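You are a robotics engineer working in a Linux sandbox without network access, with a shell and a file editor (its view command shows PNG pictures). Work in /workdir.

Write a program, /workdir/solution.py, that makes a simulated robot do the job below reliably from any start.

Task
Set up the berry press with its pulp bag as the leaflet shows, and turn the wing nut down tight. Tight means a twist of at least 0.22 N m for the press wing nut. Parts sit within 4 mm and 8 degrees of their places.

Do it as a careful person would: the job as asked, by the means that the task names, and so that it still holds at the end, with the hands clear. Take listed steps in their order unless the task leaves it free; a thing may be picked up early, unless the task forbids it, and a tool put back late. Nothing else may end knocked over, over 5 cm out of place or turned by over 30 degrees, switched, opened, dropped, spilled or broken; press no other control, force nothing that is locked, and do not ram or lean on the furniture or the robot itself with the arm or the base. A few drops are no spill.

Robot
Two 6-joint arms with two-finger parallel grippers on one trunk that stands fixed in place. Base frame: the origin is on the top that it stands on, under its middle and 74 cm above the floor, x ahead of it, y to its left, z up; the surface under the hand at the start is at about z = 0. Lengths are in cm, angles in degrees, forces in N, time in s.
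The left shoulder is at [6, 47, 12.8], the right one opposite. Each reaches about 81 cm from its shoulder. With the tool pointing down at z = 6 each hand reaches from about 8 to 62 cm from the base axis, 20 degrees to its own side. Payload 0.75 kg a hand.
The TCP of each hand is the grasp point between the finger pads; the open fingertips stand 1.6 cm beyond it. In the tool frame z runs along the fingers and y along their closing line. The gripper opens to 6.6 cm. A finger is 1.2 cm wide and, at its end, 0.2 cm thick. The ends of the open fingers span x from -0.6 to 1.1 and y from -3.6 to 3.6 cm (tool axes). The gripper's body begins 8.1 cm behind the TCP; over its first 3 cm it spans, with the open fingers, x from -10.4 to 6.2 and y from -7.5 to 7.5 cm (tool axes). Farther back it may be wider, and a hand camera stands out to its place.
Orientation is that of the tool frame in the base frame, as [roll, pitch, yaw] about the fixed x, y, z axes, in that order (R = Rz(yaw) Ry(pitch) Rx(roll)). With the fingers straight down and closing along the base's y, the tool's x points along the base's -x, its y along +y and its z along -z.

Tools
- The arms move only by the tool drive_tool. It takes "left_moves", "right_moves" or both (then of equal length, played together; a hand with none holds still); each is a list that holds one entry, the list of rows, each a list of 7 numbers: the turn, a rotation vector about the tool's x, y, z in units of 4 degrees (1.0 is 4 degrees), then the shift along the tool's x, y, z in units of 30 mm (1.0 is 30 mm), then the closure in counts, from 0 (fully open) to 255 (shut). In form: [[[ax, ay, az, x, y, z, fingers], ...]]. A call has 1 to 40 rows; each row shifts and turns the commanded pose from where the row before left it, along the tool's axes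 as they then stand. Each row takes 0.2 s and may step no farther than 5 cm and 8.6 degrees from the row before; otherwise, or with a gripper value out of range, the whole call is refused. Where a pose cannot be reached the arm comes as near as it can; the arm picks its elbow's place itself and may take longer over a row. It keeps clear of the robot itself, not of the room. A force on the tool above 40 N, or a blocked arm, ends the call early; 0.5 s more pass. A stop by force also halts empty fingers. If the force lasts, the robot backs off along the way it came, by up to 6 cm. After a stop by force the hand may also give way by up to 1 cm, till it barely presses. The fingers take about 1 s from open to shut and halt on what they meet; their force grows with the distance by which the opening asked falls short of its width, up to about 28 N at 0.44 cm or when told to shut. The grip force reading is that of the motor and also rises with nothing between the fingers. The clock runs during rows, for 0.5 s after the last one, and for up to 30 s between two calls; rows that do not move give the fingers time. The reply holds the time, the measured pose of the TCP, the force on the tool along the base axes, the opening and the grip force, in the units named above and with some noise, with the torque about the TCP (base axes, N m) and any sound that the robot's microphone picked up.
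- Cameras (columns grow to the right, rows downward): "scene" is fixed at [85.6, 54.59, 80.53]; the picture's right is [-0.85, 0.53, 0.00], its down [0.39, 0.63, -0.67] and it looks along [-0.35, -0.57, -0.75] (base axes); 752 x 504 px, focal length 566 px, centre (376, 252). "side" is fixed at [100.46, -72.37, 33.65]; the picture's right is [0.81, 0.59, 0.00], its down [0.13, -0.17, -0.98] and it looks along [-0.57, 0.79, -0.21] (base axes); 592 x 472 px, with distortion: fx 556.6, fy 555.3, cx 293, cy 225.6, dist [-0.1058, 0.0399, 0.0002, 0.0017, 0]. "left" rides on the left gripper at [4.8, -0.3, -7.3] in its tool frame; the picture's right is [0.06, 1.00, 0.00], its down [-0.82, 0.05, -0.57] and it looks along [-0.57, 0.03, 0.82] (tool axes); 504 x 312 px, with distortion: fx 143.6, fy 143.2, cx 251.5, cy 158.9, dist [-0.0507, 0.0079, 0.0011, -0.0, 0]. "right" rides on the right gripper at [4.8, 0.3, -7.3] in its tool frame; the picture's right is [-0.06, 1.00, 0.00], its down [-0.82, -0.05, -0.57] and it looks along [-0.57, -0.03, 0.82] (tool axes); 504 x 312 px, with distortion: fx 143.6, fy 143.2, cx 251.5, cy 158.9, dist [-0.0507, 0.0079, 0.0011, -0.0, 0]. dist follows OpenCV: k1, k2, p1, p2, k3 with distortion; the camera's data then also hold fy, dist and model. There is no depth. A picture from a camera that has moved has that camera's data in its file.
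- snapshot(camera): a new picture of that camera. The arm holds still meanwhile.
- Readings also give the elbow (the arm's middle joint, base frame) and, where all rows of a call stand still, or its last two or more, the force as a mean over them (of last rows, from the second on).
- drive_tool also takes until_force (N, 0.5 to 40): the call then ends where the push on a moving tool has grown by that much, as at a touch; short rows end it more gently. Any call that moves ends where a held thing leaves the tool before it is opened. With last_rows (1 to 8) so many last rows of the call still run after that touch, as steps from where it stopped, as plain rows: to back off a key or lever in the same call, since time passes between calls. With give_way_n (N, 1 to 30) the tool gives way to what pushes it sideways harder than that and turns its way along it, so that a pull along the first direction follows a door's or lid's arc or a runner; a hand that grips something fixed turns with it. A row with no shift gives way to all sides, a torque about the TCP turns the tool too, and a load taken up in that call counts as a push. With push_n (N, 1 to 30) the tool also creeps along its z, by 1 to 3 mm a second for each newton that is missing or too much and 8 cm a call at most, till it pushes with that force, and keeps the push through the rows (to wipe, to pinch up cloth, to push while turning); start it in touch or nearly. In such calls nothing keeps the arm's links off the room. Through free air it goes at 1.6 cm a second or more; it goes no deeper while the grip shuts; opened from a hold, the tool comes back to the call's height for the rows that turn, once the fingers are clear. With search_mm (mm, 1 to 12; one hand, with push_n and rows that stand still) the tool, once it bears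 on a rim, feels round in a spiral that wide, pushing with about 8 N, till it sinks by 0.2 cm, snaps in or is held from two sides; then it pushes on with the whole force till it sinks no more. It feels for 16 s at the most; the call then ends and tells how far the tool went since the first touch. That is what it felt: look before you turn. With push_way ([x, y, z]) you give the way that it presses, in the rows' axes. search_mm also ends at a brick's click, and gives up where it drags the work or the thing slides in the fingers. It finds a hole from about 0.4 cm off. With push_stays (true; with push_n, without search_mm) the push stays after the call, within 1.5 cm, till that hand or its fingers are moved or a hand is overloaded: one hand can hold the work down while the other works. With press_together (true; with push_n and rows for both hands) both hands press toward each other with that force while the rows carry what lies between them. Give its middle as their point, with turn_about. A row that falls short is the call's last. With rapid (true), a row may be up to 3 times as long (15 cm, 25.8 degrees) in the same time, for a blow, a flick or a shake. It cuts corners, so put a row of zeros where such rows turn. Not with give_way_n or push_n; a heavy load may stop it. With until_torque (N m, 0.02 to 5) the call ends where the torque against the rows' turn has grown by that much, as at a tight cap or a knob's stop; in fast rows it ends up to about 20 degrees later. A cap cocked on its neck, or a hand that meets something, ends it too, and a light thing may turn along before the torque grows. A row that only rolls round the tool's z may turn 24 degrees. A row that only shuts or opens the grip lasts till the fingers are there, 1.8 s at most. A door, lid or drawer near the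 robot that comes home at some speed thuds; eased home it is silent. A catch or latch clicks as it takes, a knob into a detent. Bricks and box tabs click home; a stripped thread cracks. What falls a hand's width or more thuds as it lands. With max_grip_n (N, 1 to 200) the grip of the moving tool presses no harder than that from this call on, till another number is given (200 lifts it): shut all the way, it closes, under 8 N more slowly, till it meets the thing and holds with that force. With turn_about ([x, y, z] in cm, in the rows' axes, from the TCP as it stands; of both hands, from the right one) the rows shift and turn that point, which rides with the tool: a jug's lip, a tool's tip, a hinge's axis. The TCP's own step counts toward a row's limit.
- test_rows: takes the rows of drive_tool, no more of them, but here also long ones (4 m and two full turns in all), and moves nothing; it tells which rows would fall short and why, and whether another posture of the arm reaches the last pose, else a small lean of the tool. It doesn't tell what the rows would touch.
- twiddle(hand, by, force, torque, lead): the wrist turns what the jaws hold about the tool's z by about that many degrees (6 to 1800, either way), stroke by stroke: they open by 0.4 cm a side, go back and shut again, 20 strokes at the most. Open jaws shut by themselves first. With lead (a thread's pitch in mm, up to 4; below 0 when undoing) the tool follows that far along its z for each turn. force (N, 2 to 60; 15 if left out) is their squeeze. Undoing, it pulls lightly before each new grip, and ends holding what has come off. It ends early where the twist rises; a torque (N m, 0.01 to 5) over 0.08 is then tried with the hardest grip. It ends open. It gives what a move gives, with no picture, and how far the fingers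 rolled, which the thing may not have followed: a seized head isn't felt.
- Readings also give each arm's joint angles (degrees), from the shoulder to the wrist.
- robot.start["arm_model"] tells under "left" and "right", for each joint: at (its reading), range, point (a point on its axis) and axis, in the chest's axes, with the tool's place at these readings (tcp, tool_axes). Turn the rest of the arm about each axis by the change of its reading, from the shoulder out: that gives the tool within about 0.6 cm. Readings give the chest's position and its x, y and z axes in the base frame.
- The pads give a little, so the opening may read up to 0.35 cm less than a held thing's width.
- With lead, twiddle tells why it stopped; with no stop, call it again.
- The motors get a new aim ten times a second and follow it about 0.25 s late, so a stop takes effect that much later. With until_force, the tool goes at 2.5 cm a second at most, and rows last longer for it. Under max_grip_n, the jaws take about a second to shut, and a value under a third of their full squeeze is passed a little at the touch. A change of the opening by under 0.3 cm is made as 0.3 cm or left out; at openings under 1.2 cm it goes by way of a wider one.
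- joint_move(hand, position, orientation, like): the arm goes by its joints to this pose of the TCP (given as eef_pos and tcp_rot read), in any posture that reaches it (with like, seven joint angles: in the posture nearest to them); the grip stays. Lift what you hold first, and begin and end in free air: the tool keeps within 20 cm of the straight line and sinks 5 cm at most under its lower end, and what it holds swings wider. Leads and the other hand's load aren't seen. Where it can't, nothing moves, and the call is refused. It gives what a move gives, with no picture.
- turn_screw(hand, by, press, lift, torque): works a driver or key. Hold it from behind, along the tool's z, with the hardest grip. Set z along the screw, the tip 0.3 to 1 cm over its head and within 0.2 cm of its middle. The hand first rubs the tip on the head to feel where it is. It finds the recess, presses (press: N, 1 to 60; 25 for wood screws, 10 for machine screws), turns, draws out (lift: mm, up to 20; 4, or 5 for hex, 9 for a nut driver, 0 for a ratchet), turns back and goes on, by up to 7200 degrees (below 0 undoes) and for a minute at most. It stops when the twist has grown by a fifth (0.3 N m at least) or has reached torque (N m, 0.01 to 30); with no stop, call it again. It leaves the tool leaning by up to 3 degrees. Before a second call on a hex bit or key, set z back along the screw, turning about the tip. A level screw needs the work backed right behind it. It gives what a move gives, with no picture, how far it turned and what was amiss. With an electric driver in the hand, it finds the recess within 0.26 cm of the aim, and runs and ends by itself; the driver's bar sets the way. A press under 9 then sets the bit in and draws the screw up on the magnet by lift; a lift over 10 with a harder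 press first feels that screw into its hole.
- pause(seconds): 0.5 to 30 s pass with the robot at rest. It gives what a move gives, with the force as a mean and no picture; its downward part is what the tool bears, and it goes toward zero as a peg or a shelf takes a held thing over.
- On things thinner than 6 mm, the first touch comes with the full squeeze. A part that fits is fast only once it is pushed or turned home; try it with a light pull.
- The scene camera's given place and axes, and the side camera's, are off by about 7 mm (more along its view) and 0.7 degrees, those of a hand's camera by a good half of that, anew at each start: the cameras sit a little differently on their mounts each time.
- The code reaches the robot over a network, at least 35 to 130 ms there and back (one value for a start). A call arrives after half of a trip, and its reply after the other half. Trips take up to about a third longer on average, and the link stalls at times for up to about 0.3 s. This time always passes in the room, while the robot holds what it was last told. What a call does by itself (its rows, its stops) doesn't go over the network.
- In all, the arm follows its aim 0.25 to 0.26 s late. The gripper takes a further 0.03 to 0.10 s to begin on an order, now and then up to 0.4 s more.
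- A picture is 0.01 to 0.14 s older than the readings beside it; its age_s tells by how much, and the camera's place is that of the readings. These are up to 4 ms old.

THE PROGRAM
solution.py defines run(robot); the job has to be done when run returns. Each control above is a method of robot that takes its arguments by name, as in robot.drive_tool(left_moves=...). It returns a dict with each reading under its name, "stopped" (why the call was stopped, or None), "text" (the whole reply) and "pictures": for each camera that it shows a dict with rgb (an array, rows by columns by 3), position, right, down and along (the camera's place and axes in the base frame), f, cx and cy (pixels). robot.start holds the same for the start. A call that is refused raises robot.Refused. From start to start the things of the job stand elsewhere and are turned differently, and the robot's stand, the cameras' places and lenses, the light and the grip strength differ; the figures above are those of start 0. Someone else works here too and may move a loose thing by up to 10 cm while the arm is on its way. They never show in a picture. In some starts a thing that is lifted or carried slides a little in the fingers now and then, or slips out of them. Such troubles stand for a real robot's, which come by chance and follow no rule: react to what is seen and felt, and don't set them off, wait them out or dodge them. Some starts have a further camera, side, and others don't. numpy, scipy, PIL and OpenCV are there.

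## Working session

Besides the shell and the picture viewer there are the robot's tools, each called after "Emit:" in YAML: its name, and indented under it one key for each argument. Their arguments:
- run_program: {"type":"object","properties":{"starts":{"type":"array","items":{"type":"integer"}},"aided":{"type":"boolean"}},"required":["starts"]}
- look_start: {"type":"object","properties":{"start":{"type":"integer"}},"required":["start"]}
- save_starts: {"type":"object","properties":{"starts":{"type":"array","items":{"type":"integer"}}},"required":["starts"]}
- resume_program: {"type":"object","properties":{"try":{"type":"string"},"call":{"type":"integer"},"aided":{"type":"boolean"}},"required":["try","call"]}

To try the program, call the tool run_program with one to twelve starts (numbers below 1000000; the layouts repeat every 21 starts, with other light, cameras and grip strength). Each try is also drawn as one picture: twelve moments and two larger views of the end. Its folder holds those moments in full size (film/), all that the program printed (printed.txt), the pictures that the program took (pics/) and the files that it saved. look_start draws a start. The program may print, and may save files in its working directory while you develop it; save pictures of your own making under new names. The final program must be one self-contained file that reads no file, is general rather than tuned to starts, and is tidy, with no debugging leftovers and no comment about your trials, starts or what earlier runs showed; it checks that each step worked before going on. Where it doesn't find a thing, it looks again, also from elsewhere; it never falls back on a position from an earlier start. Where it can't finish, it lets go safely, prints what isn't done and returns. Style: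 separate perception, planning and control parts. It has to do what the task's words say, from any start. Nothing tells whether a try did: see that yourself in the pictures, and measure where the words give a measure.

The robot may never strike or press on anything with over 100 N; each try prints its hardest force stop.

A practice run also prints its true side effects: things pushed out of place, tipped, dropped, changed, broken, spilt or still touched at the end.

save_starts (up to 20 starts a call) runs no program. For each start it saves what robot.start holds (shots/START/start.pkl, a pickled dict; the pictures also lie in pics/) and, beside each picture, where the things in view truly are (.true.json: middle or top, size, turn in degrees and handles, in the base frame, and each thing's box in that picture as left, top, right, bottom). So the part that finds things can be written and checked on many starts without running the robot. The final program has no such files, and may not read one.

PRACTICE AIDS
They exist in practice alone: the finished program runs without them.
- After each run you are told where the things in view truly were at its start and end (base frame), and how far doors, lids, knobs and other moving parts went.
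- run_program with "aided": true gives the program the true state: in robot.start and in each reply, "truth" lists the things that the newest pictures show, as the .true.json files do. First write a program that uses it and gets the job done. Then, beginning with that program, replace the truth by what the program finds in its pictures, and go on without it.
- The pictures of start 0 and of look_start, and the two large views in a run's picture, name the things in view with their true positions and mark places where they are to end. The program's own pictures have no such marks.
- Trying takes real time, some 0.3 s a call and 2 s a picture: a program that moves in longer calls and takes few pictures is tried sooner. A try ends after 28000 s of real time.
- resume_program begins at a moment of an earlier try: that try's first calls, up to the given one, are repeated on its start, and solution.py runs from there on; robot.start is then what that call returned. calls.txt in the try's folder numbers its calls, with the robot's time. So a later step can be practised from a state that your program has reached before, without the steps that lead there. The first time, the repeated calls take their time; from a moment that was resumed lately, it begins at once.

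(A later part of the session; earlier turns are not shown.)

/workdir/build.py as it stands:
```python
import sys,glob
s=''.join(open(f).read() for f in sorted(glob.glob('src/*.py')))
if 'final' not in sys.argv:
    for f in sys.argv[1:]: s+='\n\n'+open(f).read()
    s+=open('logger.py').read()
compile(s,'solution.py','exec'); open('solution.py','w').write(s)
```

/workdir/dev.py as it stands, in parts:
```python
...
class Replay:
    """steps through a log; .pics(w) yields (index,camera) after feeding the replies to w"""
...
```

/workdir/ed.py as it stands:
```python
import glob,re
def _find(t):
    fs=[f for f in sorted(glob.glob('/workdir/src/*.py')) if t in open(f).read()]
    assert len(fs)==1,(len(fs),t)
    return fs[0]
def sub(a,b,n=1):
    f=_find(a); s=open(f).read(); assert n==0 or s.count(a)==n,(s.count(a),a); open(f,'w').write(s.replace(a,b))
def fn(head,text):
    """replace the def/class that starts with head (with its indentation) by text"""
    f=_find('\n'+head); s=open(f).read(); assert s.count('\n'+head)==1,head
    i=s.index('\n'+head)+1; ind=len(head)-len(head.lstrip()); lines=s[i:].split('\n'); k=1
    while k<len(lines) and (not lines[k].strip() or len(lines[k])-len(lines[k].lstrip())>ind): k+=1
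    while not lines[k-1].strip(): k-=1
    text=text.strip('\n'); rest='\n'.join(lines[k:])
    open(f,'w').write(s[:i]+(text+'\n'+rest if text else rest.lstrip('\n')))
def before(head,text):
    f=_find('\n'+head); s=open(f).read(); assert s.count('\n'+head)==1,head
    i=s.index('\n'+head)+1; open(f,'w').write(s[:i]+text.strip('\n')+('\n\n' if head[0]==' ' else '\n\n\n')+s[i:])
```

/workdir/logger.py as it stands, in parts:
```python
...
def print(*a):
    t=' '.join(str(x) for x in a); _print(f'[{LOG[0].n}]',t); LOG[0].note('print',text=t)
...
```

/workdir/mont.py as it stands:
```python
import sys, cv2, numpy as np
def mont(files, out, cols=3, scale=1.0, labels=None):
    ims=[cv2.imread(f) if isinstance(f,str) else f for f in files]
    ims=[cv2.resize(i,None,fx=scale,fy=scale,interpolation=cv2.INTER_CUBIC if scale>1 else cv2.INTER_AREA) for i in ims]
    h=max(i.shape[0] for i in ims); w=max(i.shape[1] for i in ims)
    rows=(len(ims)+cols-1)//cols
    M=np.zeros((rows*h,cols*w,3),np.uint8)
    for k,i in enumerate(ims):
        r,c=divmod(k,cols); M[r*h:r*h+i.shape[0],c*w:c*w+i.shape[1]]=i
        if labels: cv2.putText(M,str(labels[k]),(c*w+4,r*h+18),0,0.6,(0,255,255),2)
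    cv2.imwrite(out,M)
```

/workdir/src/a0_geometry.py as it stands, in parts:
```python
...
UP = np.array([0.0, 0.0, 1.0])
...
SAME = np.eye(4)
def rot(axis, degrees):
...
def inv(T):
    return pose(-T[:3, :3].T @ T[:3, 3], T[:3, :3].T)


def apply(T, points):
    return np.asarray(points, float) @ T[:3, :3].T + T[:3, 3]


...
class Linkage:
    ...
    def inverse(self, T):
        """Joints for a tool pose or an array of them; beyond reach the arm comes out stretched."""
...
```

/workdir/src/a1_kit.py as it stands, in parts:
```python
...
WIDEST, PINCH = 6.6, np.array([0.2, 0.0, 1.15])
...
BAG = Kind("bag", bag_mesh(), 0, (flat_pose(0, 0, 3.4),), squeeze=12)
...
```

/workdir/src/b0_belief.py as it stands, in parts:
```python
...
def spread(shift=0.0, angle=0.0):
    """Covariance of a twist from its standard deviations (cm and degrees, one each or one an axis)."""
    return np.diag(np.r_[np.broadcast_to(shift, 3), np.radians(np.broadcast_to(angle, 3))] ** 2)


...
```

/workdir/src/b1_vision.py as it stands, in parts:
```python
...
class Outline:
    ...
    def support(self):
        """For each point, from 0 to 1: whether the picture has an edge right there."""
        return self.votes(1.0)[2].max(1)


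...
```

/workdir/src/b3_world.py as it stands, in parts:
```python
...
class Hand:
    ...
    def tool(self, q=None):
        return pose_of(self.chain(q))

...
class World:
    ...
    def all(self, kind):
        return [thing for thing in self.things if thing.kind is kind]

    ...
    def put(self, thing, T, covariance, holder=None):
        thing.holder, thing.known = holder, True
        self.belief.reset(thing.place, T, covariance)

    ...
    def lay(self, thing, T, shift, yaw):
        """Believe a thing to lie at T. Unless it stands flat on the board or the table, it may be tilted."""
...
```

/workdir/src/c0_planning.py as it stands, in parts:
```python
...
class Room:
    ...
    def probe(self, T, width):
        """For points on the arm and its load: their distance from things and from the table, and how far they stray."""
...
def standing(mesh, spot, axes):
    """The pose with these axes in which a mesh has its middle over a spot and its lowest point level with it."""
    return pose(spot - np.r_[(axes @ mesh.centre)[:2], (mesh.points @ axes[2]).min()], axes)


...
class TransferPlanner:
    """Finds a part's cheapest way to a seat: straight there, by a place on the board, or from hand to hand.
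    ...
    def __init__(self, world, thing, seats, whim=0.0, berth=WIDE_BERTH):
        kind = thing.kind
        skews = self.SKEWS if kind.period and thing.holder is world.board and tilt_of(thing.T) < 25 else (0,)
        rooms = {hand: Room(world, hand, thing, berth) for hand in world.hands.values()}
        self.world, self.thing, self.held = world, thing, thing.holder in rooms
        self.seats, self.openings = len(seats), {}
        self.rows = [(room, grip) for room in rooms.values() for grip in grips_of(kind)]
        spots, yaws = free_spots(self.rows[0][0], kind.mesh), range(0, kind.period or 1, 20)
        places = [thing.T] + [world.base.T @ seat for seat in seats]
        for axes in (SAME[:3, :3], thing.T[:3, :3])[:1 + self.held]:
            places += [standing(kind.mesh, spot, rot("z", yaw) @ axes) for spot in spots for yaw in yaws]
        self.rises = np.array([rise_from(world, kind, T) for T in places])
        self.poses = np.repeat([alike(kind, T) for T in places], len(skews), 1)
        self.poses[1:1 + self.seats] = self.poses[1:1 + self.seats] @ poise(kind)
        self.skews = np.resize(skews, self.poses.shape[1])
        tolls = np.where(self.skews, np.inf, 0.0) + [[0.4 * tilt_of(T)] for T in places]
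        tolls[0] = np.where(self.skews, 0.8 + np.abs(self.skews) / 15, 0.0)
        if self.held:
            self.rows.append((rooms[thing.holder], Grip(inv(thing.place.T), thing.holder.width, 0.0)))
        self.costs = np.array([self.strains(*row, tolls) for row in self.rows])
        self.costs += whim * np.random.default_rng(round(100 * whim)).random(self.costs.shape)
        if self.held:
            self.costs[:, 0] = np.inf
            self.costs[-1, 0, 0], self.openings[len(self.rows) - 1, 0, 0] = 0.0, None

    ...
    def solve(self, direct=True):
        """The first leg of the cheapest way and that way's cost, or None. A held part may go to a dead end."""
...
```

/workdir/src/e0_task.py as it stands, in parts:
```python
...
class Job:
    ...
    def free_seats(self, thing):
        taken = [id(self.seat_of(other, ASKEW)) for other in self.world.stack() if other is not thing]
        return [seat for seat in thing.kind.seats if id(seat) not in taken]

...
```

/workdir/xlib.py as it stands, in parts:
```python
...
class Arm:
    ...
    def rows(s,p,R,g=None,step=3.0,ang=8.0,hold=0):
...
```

```bash
cd /workdir && export OMP_NUM_THREADS=1 OPENBLAS_NUM_THREADS=1; cat ck.py; python ck.py 036; python mv.py 036; python tl.py 036_start8 80 260
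```

```text
"""ck.py prefix: true end state and events of logged runs"""
from dev import *
for run in sorted(glob.glob(f'runs/{sys.argv[1]}*')):
    L=loadlog(os.path.basename(run)); T=[d['truth'] for name,k,d in L if name=='snapshot' and k['camera']=='scene' and d.get('truth')]
    P=[d['text'] for name,k,d in L if k=='print']; s=''
    if T:
        T=T[-1]; b=[u for u in T if 'base' in u['name']][0]; B=flat_pose(*b['centre'][:2],.9,b['yaw'])
        for kind in STEPS:
            for u in T:
                if NAMES[u['name']]!=kind.name: continue
                c=apply(inv(B),u['centre']); d=min((c-apply(S,kind.mesh.centre)+(S[:3,3]*[0,1,0] if kind is PLATE else 0) for S in kind.seats),key=np.linalg.norm)
                if kind is NUT: d[2]+=THREAD_TOP-15
                y=wrap(u['yaw']-b['yaw'],180) if kind in(PLATE,BLOCK,YOKE) else 0
                s+=f" {kind.name[:2]} {np.linalg.norm(d):.2f}"+(f"/{y:.0f}" if abs(y)>1.5 else '')+(f"/t{u['tilt']}" if u['tilt']>1 else '')+'!!'*int(np.linalg.norm(d)>.33 or abs(y)>6)
    st=[p for p in P if p.startswith('stroke')]
    print(run[5:],s,'| grasps',sum(p.startswith('grasp') for p in P),'air',sum(p.startswith('grasp') and 'AIR' in p for p in P),'setb',sum(p.startswith('Setb') for p in P),'finds',sum(p.startswith(' find') for p in P),'strokes',len(st),st[-1][7:] if st else '')
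036_start12  ba 0.10 dr 0.10 pl 0.27 pl 0.09 bl 0.17 bl 0.12 yo 0.06 ri 0.17 nu 0.01 | grasps 12 air 1 setb 0 finds 0 strokes 15 0.43 z 14.94
036_start18  ba 0.22 dr 0.01 pl 0.16 pl 0.07 bl 0.11 bl 0.10 yo 0.12 ri 0.14 nu 0.01 | grasps 10 air 0 setb 0 finds 0 strokes 13 0.46 z 14.92
036_start19  ba 0.00 dr 0.10 pl 0.13 pl 0.08 bl 0.09 bl 0.16 yo 0.12 ri 0.10 nu 0.01 | grasps 11 air 0 setb 1 finds 1 strokes 14 0.44 z 14.89
036_start20  ba 0.22 dr 0.14 pl 0.11 pl 0.09 bl 0.16 bl 0.09 yo 0.12 ri 0.14 nu 0.01 | grasps 11 air 1 setb 0 finds 0 strokes 14 0.42 z 14.95
036_start3  gr 0.10 ba 0.00 dr 0.22 pl 0.07 pl 0.03 bl 0.11 bl 0.10 yo 0.12 ri 0.10 nu 0.01 | grasps 11 air 0 setb 1 finds 1 strokes 16 0.44 z 14.96
036_start8  gr 0.10 ba 0.14 dr 0.10 pl 0.09 pl 0.11 bl 0.14 bl 0.09 yo 0.12 ri 0.14 nu 0.01 | grasps 12 air 0 setb 1 finds 2 strokes 15 0.45 z 14.92
036_start12 
036_start18 
036_start19 
036_start20 
036_start3 
036_start8 
80 r [ 42.17 -33.15  26.09] lag [-0.01 -0.12  0.13] F [-3 -1 -2] w 6.56
84 LOOK ['scene', 'side', 'left', 'right'] 
84 # grasp bag right cost 1.4 skew 0 base lean 34
85 r [ 42.18 -33.01  26.16] lag [0.03 0.   0.17] F [3 2 4] w 6.06
86 r [ 53.66 -41.21   6.79] lag [-0.15  0.04 -0.04] F [-14   2  -1] w 6.06
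89 LOOK ['right', 'scene', 'side'] 
89 #  find bag True was 0.50 moved 0.0 [-33.  -12.9  -0.1] tilt 1
90 r [ 53.3  -40.43   4.54] lag [ 0.01 -0.05  0.  ] F [2 0 4] w 6.06
91 LOOK ['right'] 
92 r [ 52.86 -39.66   2.66] lag [ 0.01 -0.   -0.11] F [2 0 4] w 6.06
93 r [ 52.7  -39.57   2.58] lag [-0.15  0.09 -0.19] F [ 6 -2  4] w 4.43
94 LOOK ['right']  bag 0.27 [ 51.05 -37.07   0.87] tilt 0.9
95 r [ 50.97 -37.11   3.76] lag [-0.05 -0.04 -0.63] F [ 0  0 -8] w 4.43
98 LOOK ['right', 'scene', 'side']  bag 0.33 [ 51.01 -37.26   3.86] tilt 1.2 err [ 0.19 -0.02  0.06  0.    0.24]
98 # carry bag right cost 1.4 skew 0 base lean 34
98 # Setback: the bag is out of reach
98 # recover
99 r [ 50.94 -37.29   7.76] lag [-0.05 -0.02 -0.62] F [ 0  1 -9] w 4.43
102 LOOK ['right', 'scene', 'side']  bag 0.34 [ 50.88 -37.09   7.76] tilt 3.5 err [0.23 0.01 0.05 0.   2.5 ]
102 # carry bag right cost 3.1 skew 0 board lean 24
103 r [ 54.5  -14.24   4.01] lag [-0.02 -0.22 -0.37] F [2 1 2] w 4.42
106 LOOK ['right', 'scene', 'side']  bag 0.54 [ 54.52 -14.29   3.97] tilt 1.3 err [ 0.16  0.02  0.07  0.   -1.67]
106 # lower bag right cost 3.1 skew 0 board lean 24
107 r [ 54.54 -14.26   3.22] lag [ 0.04 -0.27 -0.46] F [2 1 1] w 4.42
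108 r [ 54.44 -14.19   3.19] lag [-0.06 -0.19 -0.49] F [ 9  4 -5] w 4.42
109 r [ 54.37 -14.     3.23] lag [-0.12 -0.01 -0.44] F [-2 -1 -9] w 4.42
110 r [ 54.46 -14.     3.3 ] lag [-0.04 -0.02 -0.38] F [  1  -1 -10] w 4.42
111 r [ 54.47 -14.04   3.43] lag [-0.03 -0.05 -0.25] F [  2  -1 -10] w 4.42
112 r [ 54.64 -13.88   3.81] lag [0.13 0.09 0.09] F [ 7  5 -6] w 4.42
113 r [ 54.46 -13.89   3.78] lag [-0.05  0.09  0.08] F [ 6  4 -6] w 4.42
116 LOOK ['right', 'scene', 'side']  bag 0.55 [ 54.44 -13.96   3.76] tilt 0.3 err [ 0.15  0.03  0.06  0.   -1.74]
117 r [ 54.44 -14.06   3.35] lag [-0.07 -0.07 -0.04] F [1 0 2] w 4.42
118 r [ 54.44 -14.08   3.06] lag [-0.06 -0.09 -0.31] F [-6 -4 -1] w 4.42
119 r [ 54.53 -13.94   3.19] lag [ 0.02  0.03 -0.21] F [10  6 -6] w 4.42
120 r [ 54.51 -13.87   3.44] lag [0.   0.1  0.03] F [11  8 -6] w 4.42
121 r [ 54.45 -13.94   3.34] lag [-0.06  0.03 -0.06] F [12  8 -7] w 4.42
122 r [ 54.34 -14.03   3.26] lag [-0.16 -0.05 -0.12] F [ 5  4 -7] w 4.42
123 r [ 54.37 -14.03   3.28] lag [-0.13 -0.05 -0.11] F [ 1  0 -9] w 4.42
124 r [ 54.37 -14.03   3.28] lag [-0.13 -0.05 -0.11] F [ 0  0 -8] w 4.42
125 r [ 54.51 -13.98   3.46] lag [ 0.   -0.01  0.05] F [-2 -2 -7] w 4.42
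126 r [ 54.71 -13.94   3.57] lag [0.19 0.04 0.34] F [ 4  2 -2] w 4.42
127 r [ 54.61 -14.01   3.19] lag [ 0.09 -0.03  0.21] F [-2 -2  1] w 4.42
128 r [ 54.52 -14.1    2.76] lag [ 0.   -0.11  0.05] F [2 0 1] w 4.42
129 r [ 54.55 -14.06   2.5 ] lag [ 0.03 -0.07  0.04] F [1 0 2] w 4.42
130 r [ 54.55 -14.05   2.27] lag [ 0.04 -0.06  0.07] F [1 0 2] w 4.42
131 r [ 54.48 -13.88   1.75] lag [-0.03  0.09  0.16] F [2 0 2] w 4.42
132 r [ 54.47 -13.87   1.49] lag [-0.05  0.1   0.15] F [1 1 2] w 4.42
133 r [ 54.38 -13.96   1.15] lag [-0.13  0.01  0.06] F [1 2 2] w 4.42
134 r [ 54.41 -13.97   1.11] lag [-0.11  0.    0.28] F [-5 -3  2] w 4.42
135 r [ 54.46 -13.91   1.04] lag [-0.06  0.06  0.45] F [-9 -5  4] w 4.42
136 r [ 54.56 -13.84   0.88] lag [0.04 0.12 0.52] F [-3 -2  3] w 4.4
137 r [ 54.54 -14.16   0.92] lag [ 0.03 -0.17 -0.02] F [ 1  1 -9] w 4.4
138 r [ 54.56 -14.15   0.93] lag [ 0.05 -0.17 -0.01] F [ 3  1 -8] w 4.4
139 r [ 54.61 -13.96   1.06] lag [0.09 0.01 0.1 ] F [-3 -4 -7] w 4.4
140 r [ 54.6  -13.87   1.1 ] lag [0.09 0.1  0.14] F [ 1  2 -4] w 4.4
141 r [ 54.56 -13.94   1.09] lag [0.05 0.04 0.13] F [ 5  3 -2] w 4.4
142 r [ 54.5  -13.96   0.88] lag [-0.02  0.02 -0.07] F [4 2 0] w 4.4
145 LOOK ['right', 'scene', 'side']  bag 0.52 [ 54.55 -13.99   0.97] tilt 1.6 err [0.19 0.02 0.07 0.   0.65]
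145 # release bag right cost 3.1 skew 0 board lean 24
146 r [ 54.56 -13.99   1.  ] lag [-0.01  0.02 -0.04] F [ 0 -1  0] w 5.1
147 r [ 51.75 -15.32   2.86] lag [-0.1  -0.13 -0.17] F [ 4  3 -6] w 5.1
148 r [ 50.85 -15.82   6.46] lag [-0.17 -0.17 -0.38] F [ 1  0 -6] w 5.1
151 LOOK ['right', 'scene', 'side'] 
152 r [ 42.3  -33.05  26.12] lag [ 0.05 -0.05  0.17] F [9 4 4] w 5.1
153 r [ 42.28 -33.06  26.12] lag [ 0.03 -0.06  0.17] F [1 0 2] w 6.6
157 LOOK ['scene', 'side', 'left', 'right'] 
157 # grasp bag right cost 1.3 skew 0 base lean 34
158 r [ 42.3  -33.01  26.18] lag [ 0.07 -0.05  0.18] F [-2  1  0] w 6.1
159 r [ 52.17 -18.44   7.  ] lag [ 0.24 -0.08  0.12] F [-12  -5   0] w 6.1
162 LOOK ['right', 'scene', 'side'] 
163 r [ 52.55 -17.49   4.84] lag [ 0.1  -0.04  0.18] F [-8 -5  2] w 6.1
164 r [ 52.59 -17.49   4.71] lag [ 0.14 -0.04  0.05] F [-9 -5  1] w 6.1
165 LOOK ['right'] 
166 r [ 52.91 -16.81   2.87] lag [-0.   -0.08  0.01] F [-11  -6   1] w 6.1
167 r [ 53.04 -16.73   2.87] lag [ 0.13 -0.01  0.  ] F [-7 -5  1] w 4.63
168 LOOK ['right']  bag 0.39 [ 54.55 -13.96   0.95] tilt 2.3
169 r [ 54.22 -14.03   3.58] lag [-0.29 -0.06 -0.81] F [  0   0 -10] w 4.52
172 LOOK ['right', 'scene', 'side']  bag 0.52 [ 54.44 -14.1    3.63] tilt 2.3 err [0.16 0.09 0.03 0.   1.34]
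172 # carry bag right cost 1.3 skew 0 base lean 34
173 r [40.84 -3.24 18.49] lag [ 0.04 -0.18 -0.69] F [19 13  2] w 4.52
176 LOOK ['right', 'scene', 'side']  bag 0.48 [40.79 -3.23 18.58] tilt 8.2 err [0.15 0.03 0.06 0.   1.15]
176 # lower bag right cost 1.3 skew 0 base lean 34
177 r [40.88 -3.26 17.65] lag [ 0.07 -0.19 -0.8 ] F [16 14  2] w 4.52
178 r [40.82 -3.08 18.09] lag [ 0.01 -0.03 -0.41] F [ 7  4 -5] w 4.52
179 r [40.86 -3.05 18.15] lag [ 0.05 -0.   -0.35] F [ 3  2 -8] w 4.52
180 r [40.8  -3.09 18.23] lag [-0.01 -0.04 -0.26] F [  1   0 -10] w 4.52
181 r [40.85 -3.08 18.5 ] lag [ 0.02 -0.04 -0.  ] F [ 7  5 -5] w 4.52
184 LOOK ['right', 'scene', 'side']  bag 0.47 [40.85 -3.08 18.52] tilt 8.9 err [0.06 0.03 0.09 0.   0.91]
185 r [40.78 -3.18 18.06] lag [ 0.01 -0.12 -0.15] F [18 12  0] w 4.52
186 r [40.76 -3.18 18.36] lag [ 0.   -0.13  0.16] F [-3 -3 -8] w 4.52
187 r [40.7  -2.98 18.2 ] lag [-0.04  0.09  0.  ] F [-11  -9  -6] w 4.52
188 r [40.64 -3.01 18.2 ] lag [-0.09  0.06 -0.  ] F [-12  -8  -7] w 4.52
189 r [40.74 -3.01 18.23] lag [-0.01  0.05  0.02] F [-3  0 -1] w 4.52
190 r [40.77 -3.12 17.98] lag [ 0.03 -0.05  0.01] F [4 4 2] w 4.52
191 r [40.78 -3.08 17.81] lag [ 0.03 -0.02  0.09] F [6 5 2] w 4.52
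192 r [40.76 -3.12 17.35] lag [ 0.02 -0.05 -0.12] F [8 5 2] w 4.52
193 r [40.77 -3.12 17.21] lag [ 0.03 -0.05 -0.01] F [9 6 2] w 4.52
194 r [40.82 -3.16 16.49] lag [ 0.08 -0.09 -0.02] F [9 6 3] w 4.52
195 r [40.75 -3.16 15.6 ] lag [ 0.   -0.09 -0.2 ] F [9 5 1] w 4.52
196 r [40.81 -3.07 15.01] lag [ 0.07 -0.   -0.1 ] F [2 1 1] w 4.52
197 r [40.79 -3.11 14.14] lag [ 0.05 -0.04 -0.27] F [3 2 1] w 4.52
198 r [40.77 -3.12 13.56] lag [ 0.04 -0.05 -0.15] F [3 0 2] w 4.52
199 r [40.73 -3.03 12.82] lag [-0.01  0.04 -0.19] F [3 1 2] w 4.52
200 r [40.68 -3.02 12.1 ] lag [-0.06  0.05 -0.22] F [1 1 2] w 4.52
201 r [40.64 -3.02 11.44] lag [-0.08  0.06 -0.19] F [2 1 2] w 4.52
202 r [40.74 -3.02 10.7 ] lag [-0.01  0.04 -0.22] F [2 2 2] w 4.52
203 r [40.72 -3.1  10.14] lag [-0.04 -0.03 -0.07] F [1 2 2] w 4.52
204 r [40.65 -3.14  9.45] lag [-0.09 -0.07 -0.06] F [1 2 2] w 4.52
205 r [40.77 -3.18  8.7 ] lag [ 0.03 -0.11 -0.11] F [-1  0  2] w 4.52
206 r [40.87 -3.11  8.  ] lag [ 0.12 -0.04 -0.12] F [1 2 2] w 4.52
207 r [40.94 -3.1   7.34] lag [ 0.17 -0.04 -0.08] F [1 1 2] w 4.52
208 r [40.78 -3.06  6.62] lag [ 0.04  0.01 -0.1 ] F [2 2 1] w 4.52
209 r [40.68 -3.16  5.95] lag [-0.05 -0.09 -0.07] F [3 2 2] w 4.52
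210 r [40.69 -3.12  5.63] lag [-0.05 -0.05 -0.14] F [0 1 1] w 4.52
211 r [40.77 -3.06  5.41] lag [ 0.03  0.01 -0.11] F [1 0 1] w 4.52
212 r [40.75 -3.05  5.22] lag [ 0.02  0.02 -0.06] F [2 1 1] w 4.52
213 r [40.7  -3.04  4.94] lag [-0.03  0.03 -0.09] F [2 1 2] w 4.52
214 r [40.54 -3.06  4.93] lag [-0.27 -0.02 -0.13] F [-12  -9  -1] w 4.52
215 r [40.8  -3.03  4.97] lag [-0.02  0.01 -0.09] F [-8 -5 -2] w 4.52
218 LOOK ['right', 'scene', 'side']  bag 0.41 [40.83 -3.03  4.97] tilt 10.0 err [ 0.12 -0.07  0.04  0.    2.02]
218 # release bag right cost 1.3 skew 0 base lean 34
219 r [40.94 -3.03  5.12] lag [0.09 0.01 0.05] F [-9 -6 -1] w 5.22
220 r [42.19 -6.29  7.16] lag [ 0.06 -0.09  0.08] F [ 6  6 -3] w 5.22
221 r [42.51 -7.55 10.57] lag [-0.05 -0.21 -0.15] F [ 0 -1 -6] w 5.22
224 LOOK ['right', 'scene', 'side'] 
225 r [ 42.34 -33.05  26.21] lag [ 0.07 -0.08  0.29] F [10  5  4] w 5.22
226 r [ 42.19 -33.1   26.14] lag [-0.08 -0.12  0.22] F [-6 -2 -5] w 6.6
230 LOOK ['scene', 'side', 'left', 'right'] 
230 # grasp drum right cost 1.2 skew 0 base lean 45
231 r [ 42.27 -32.96  26.21] lag [ 0.01 -0.01  0.26] F [1 1 1] w 2.81
232 r [ 41.52 -21.3    9.65] lag [ 0.09 -0.19 -0.02] F [-12  -3   0] w 2.81
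235 LOOK ['right', 'scene', 'side'] 
236 r [ 40.19 -20.15   7.71] lag [ 0.04 -0.18 -0.22] F [12  4 -1] w 2.81
237 r [ 40.19 -20.04   7.93] lag [ 0.04 -0.07 -0.  ] F [12  3 -2] w 2.81
238 LOOK ['right'] 
239 r [ 39.09 -19.12   6.65] lag [ 0.02 -0.07  0.15] F [ 6  2 -2] w 2.81
240 r [ 39.08 -19.11   6.65] lag [ 0.01 -0.06  0.15] F [2 0 2] w 2.81
241 r [ 39.1  -19.1    6.63] lag [ 0.03 -0.05  0.13] F [1 0 4] w 0.91
242 LOOK ['right']  drum 0.42 [ 35.76 -23.79   0.88] tilt 0.4
243 r [ 35.66 -23.84   4.18] lag [-0.06 -0.03 -0.24] F [-1 -1 -7] w 0.91
246 LOOK ['right', 'scene', 'side']  drum 0.54 [ 35.69 -23.89   4.2 ] tilt 0.7 err [ 0.23  0.03 -0.01  0.   -0.26]
246 # carry drum right cost 1.2 skew 0 base lean 45
247 r [41.   -3.06 19.25] lag [0.05 0.01 0.13] F [2 0 3] w 0.91
250 LOOK ['right', 'scene', 'side']  drum 0.52 [41.07 -3.11 19.31] tilt 1.2 err [ 0.2  -0.01  0.1   0.    0.21]
250 # lower drum right cost 1.2 skew 0 base lean 45
251 r [40.88 -3.1  18.32] lag [ 0.04 -0.03 -0.18] F [14 10  3] w 0.91
252 r [40.84 -3.   18.37] lag [-0.01  0.06 -0.12] F [15 10  4] w 0.91
255 LOOK ['right', 'scene', 'side']  drum 0.51 [40.86 -3.03 18.4 ] tilt 0.3 err [ 0.14 -0.12  0.09  0.   -0.69]
256 r [40.67 -3.17 17.79] lag [-0.06 -0.01 -0.41] F [17 11  3] w 0.91
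257 r [40.71 -3.19 18.01] lag [-0.05 -0.03 -0.18] F [-2 -1 -7] w 0.91
258 r [40.74 -3.12 18.17] lag [-0.02  0.01 -0.01] F [-2 -1 -8] w 0.91
259 r [40.66 -3.06 18.05] lag [-0.08  0.06  0.11] F [13 11  3] w 0.91
260 r [40.67 -3.13 17.83] lag [-0.07  0.    0.14] F [14 10  3] w 0.91
```

View /workdir/runs/036_start8/film.png

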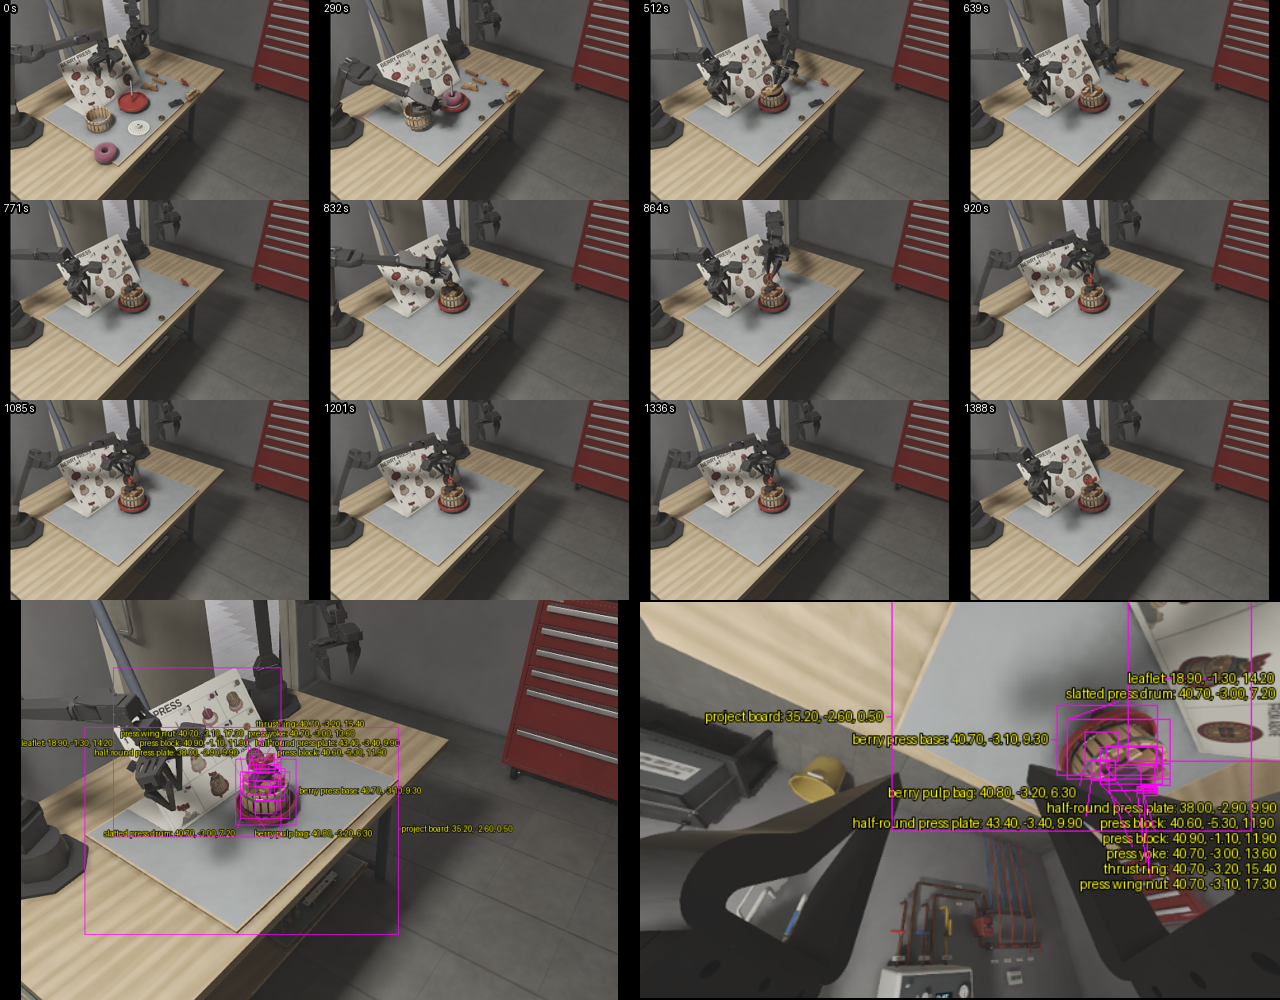

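```bash
cd /workdir && export OMP_NUM_THREADS=1 OPENBLAS_NUM_THREADS=1; cat >> dev.py <<'EOF'
def world_at(run,n):
    """the believed world at the last look up to call n, without its uncertainties"""
    r=Replay(run); w=World(r); d=[d for name,k,d in r.log if k=='look' and d['n']<=n][-1]
    for s,(T,width) in d['hands'].items(): h=w.hands[s]; h.q=h.linkage.inverse(T); h.width=width
    for t,(T,known,side,m) in zip(w.things,d['things']):
        if t is w.board: w.put(t,T,spread())
        elif side: w.put(t,inv(w.hands[side].tool())@T,spread(),w.hands[side])
        elif known: w.lay(t,T,.1,1)
    j=Job.__new__(Job); j.world=w; return w,j
EOF
cat > /tmp/a.py <<'EOF'
import sys; sys.path.insert(0,'/workdir')
from dev import *
for n in (98,102,172):
    w,j=world_at('036_start8',n); t=w.all(BAG)[0]
    print(n,'pinch in bag',apply(inv(t.place.T),PINCH),'tool axes',inv(t.place.T)[:3,:3].round(2).tolist())
    p=TransferPlanner(w,t,j.free_seats(t)); print(np.isfinite(p.costs[-1]).sum(1))
    r=p.solve(); print(r and (r.cost,r.support.kind.name)); print(np.isfinite(p.costs[-1]).sum(1))
    room,grip=p.rows[-1]
    for place in (1,2):
        k=np.argmin(TransferPlanner(w,t,j.free_seats(t)).costs[-1,place]); T=p.poses[place,k]@grip.tool
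        g,h,s=room.probe(T,grip.width+.6); print(place,(g/s).min(),(h-2.5*s+.3).min())
EOF
python /tmp/a.py; python show.py 036_start8 94:h,98:h,98:sc,98:si 2
```

```text
98 pinch in bag [2.9  0.02 1.55] tool axes [[0.02, -0.88, -0.47], [-1.0, -0.01, -0.02], [0.01, 0.47, -0.88]]
[ 1  9 13  0 11 13  0 11]
None
[1 0 0 0 0 0 0 0]
1 -1.6765151250379622 3.0829104372419507
2 13.025220662369343 -0.22029882958694985
102 pinch in bag [2.97 0.06 1.81] tool axes [[0.05, -0.92, -0.4], [-1.0, -0.03, -0.05], [0.03, 0.4, -0.92]]
[ 1  9 14  0 11 20 14  0 11 19]
(2.1625666537643657, 'base')
[ 1  9 14  0 11 20 14  0 11 19]
1 0.8235730896746623 3.4671774246073084
2 1.506202708373776 0.1969189760311721
172 pinch in bag [3.1  0.11 2.06] tool axes [[0.04, -0.92, -0.39], [-1.0, -0.03, -0.04], [0.03, 0.39, -0.92]]
[1 9 0 0]
(1.682294922448495, 'base')
[1 9 0 0]
1 1.454974756423794 3.695273932064129
2 -0.05086648151085961 0.45015405287500704
```

View /workdir/tmp/a.png

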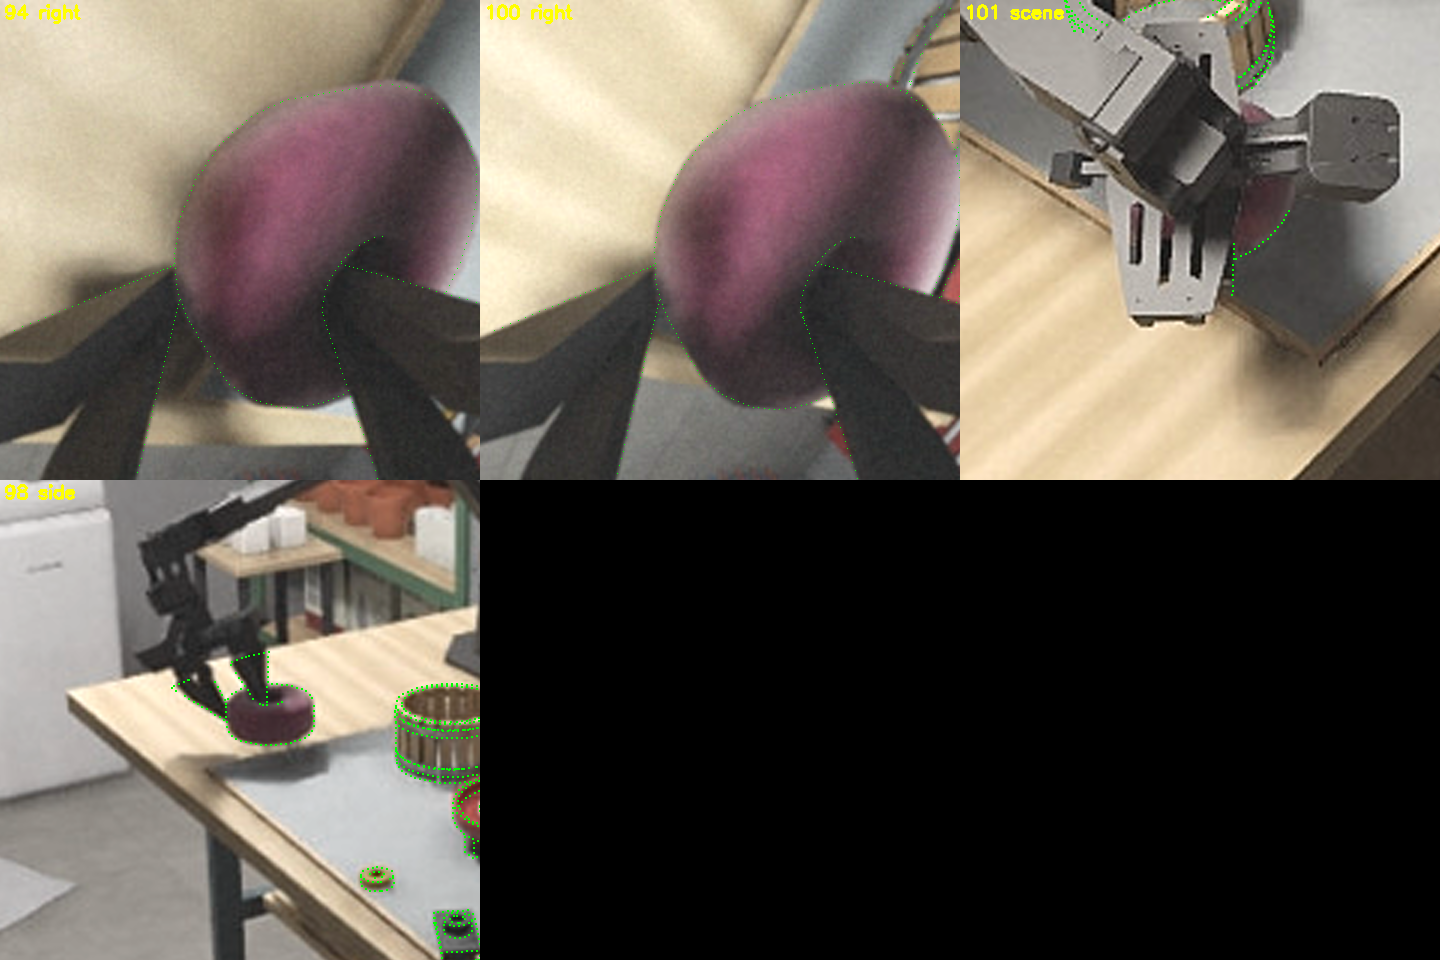

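```bash
cd /workdir && export OMP_NUM_THREADS=1 OPENBLAS_NUM_THREADS=1; cat > /tmp/e.py <<'EOF'
import sys; sys.path.insert(0,'/workdir')
from ed import *
sub('''        for axes in (SAME[:3, :3], thing.T[:3, :3])[:1 + self.held]:
            places += [standing(kind.mesh, spot, rot("z", yaw) @ axes) for spot in spots for yaw in yaws]
''','''        attitudes = [(SAME[:3, :3], 0.0)] + [(thing.T[:3, :3], 0.4)] * self.held
        places += [standing(kind.mesh, spot + finger_room * UP, rot("z", yaw) @ axes)
                   for (axes, finger_room), spot, yaw in itertools.product(attitudes, spots, yaws)]
''')
EOF
python /tmp/e.py; python /tmp/a.py | head -5; python build.py
```

```text
98 pinch in bag [2.9  0.02 1.55] tool axes [[0.02, -0.88, -0.47], [-1.0, -0.01, -0.02], [0.01, 0.47, -0.88]]
[ 1  9 13  0 11 13  0 10]
(3.8692862109152, 'board')
[ 1  0  0  0  0 13  0 10]
1 -1.6765151250379622 3.0829104372419507
```

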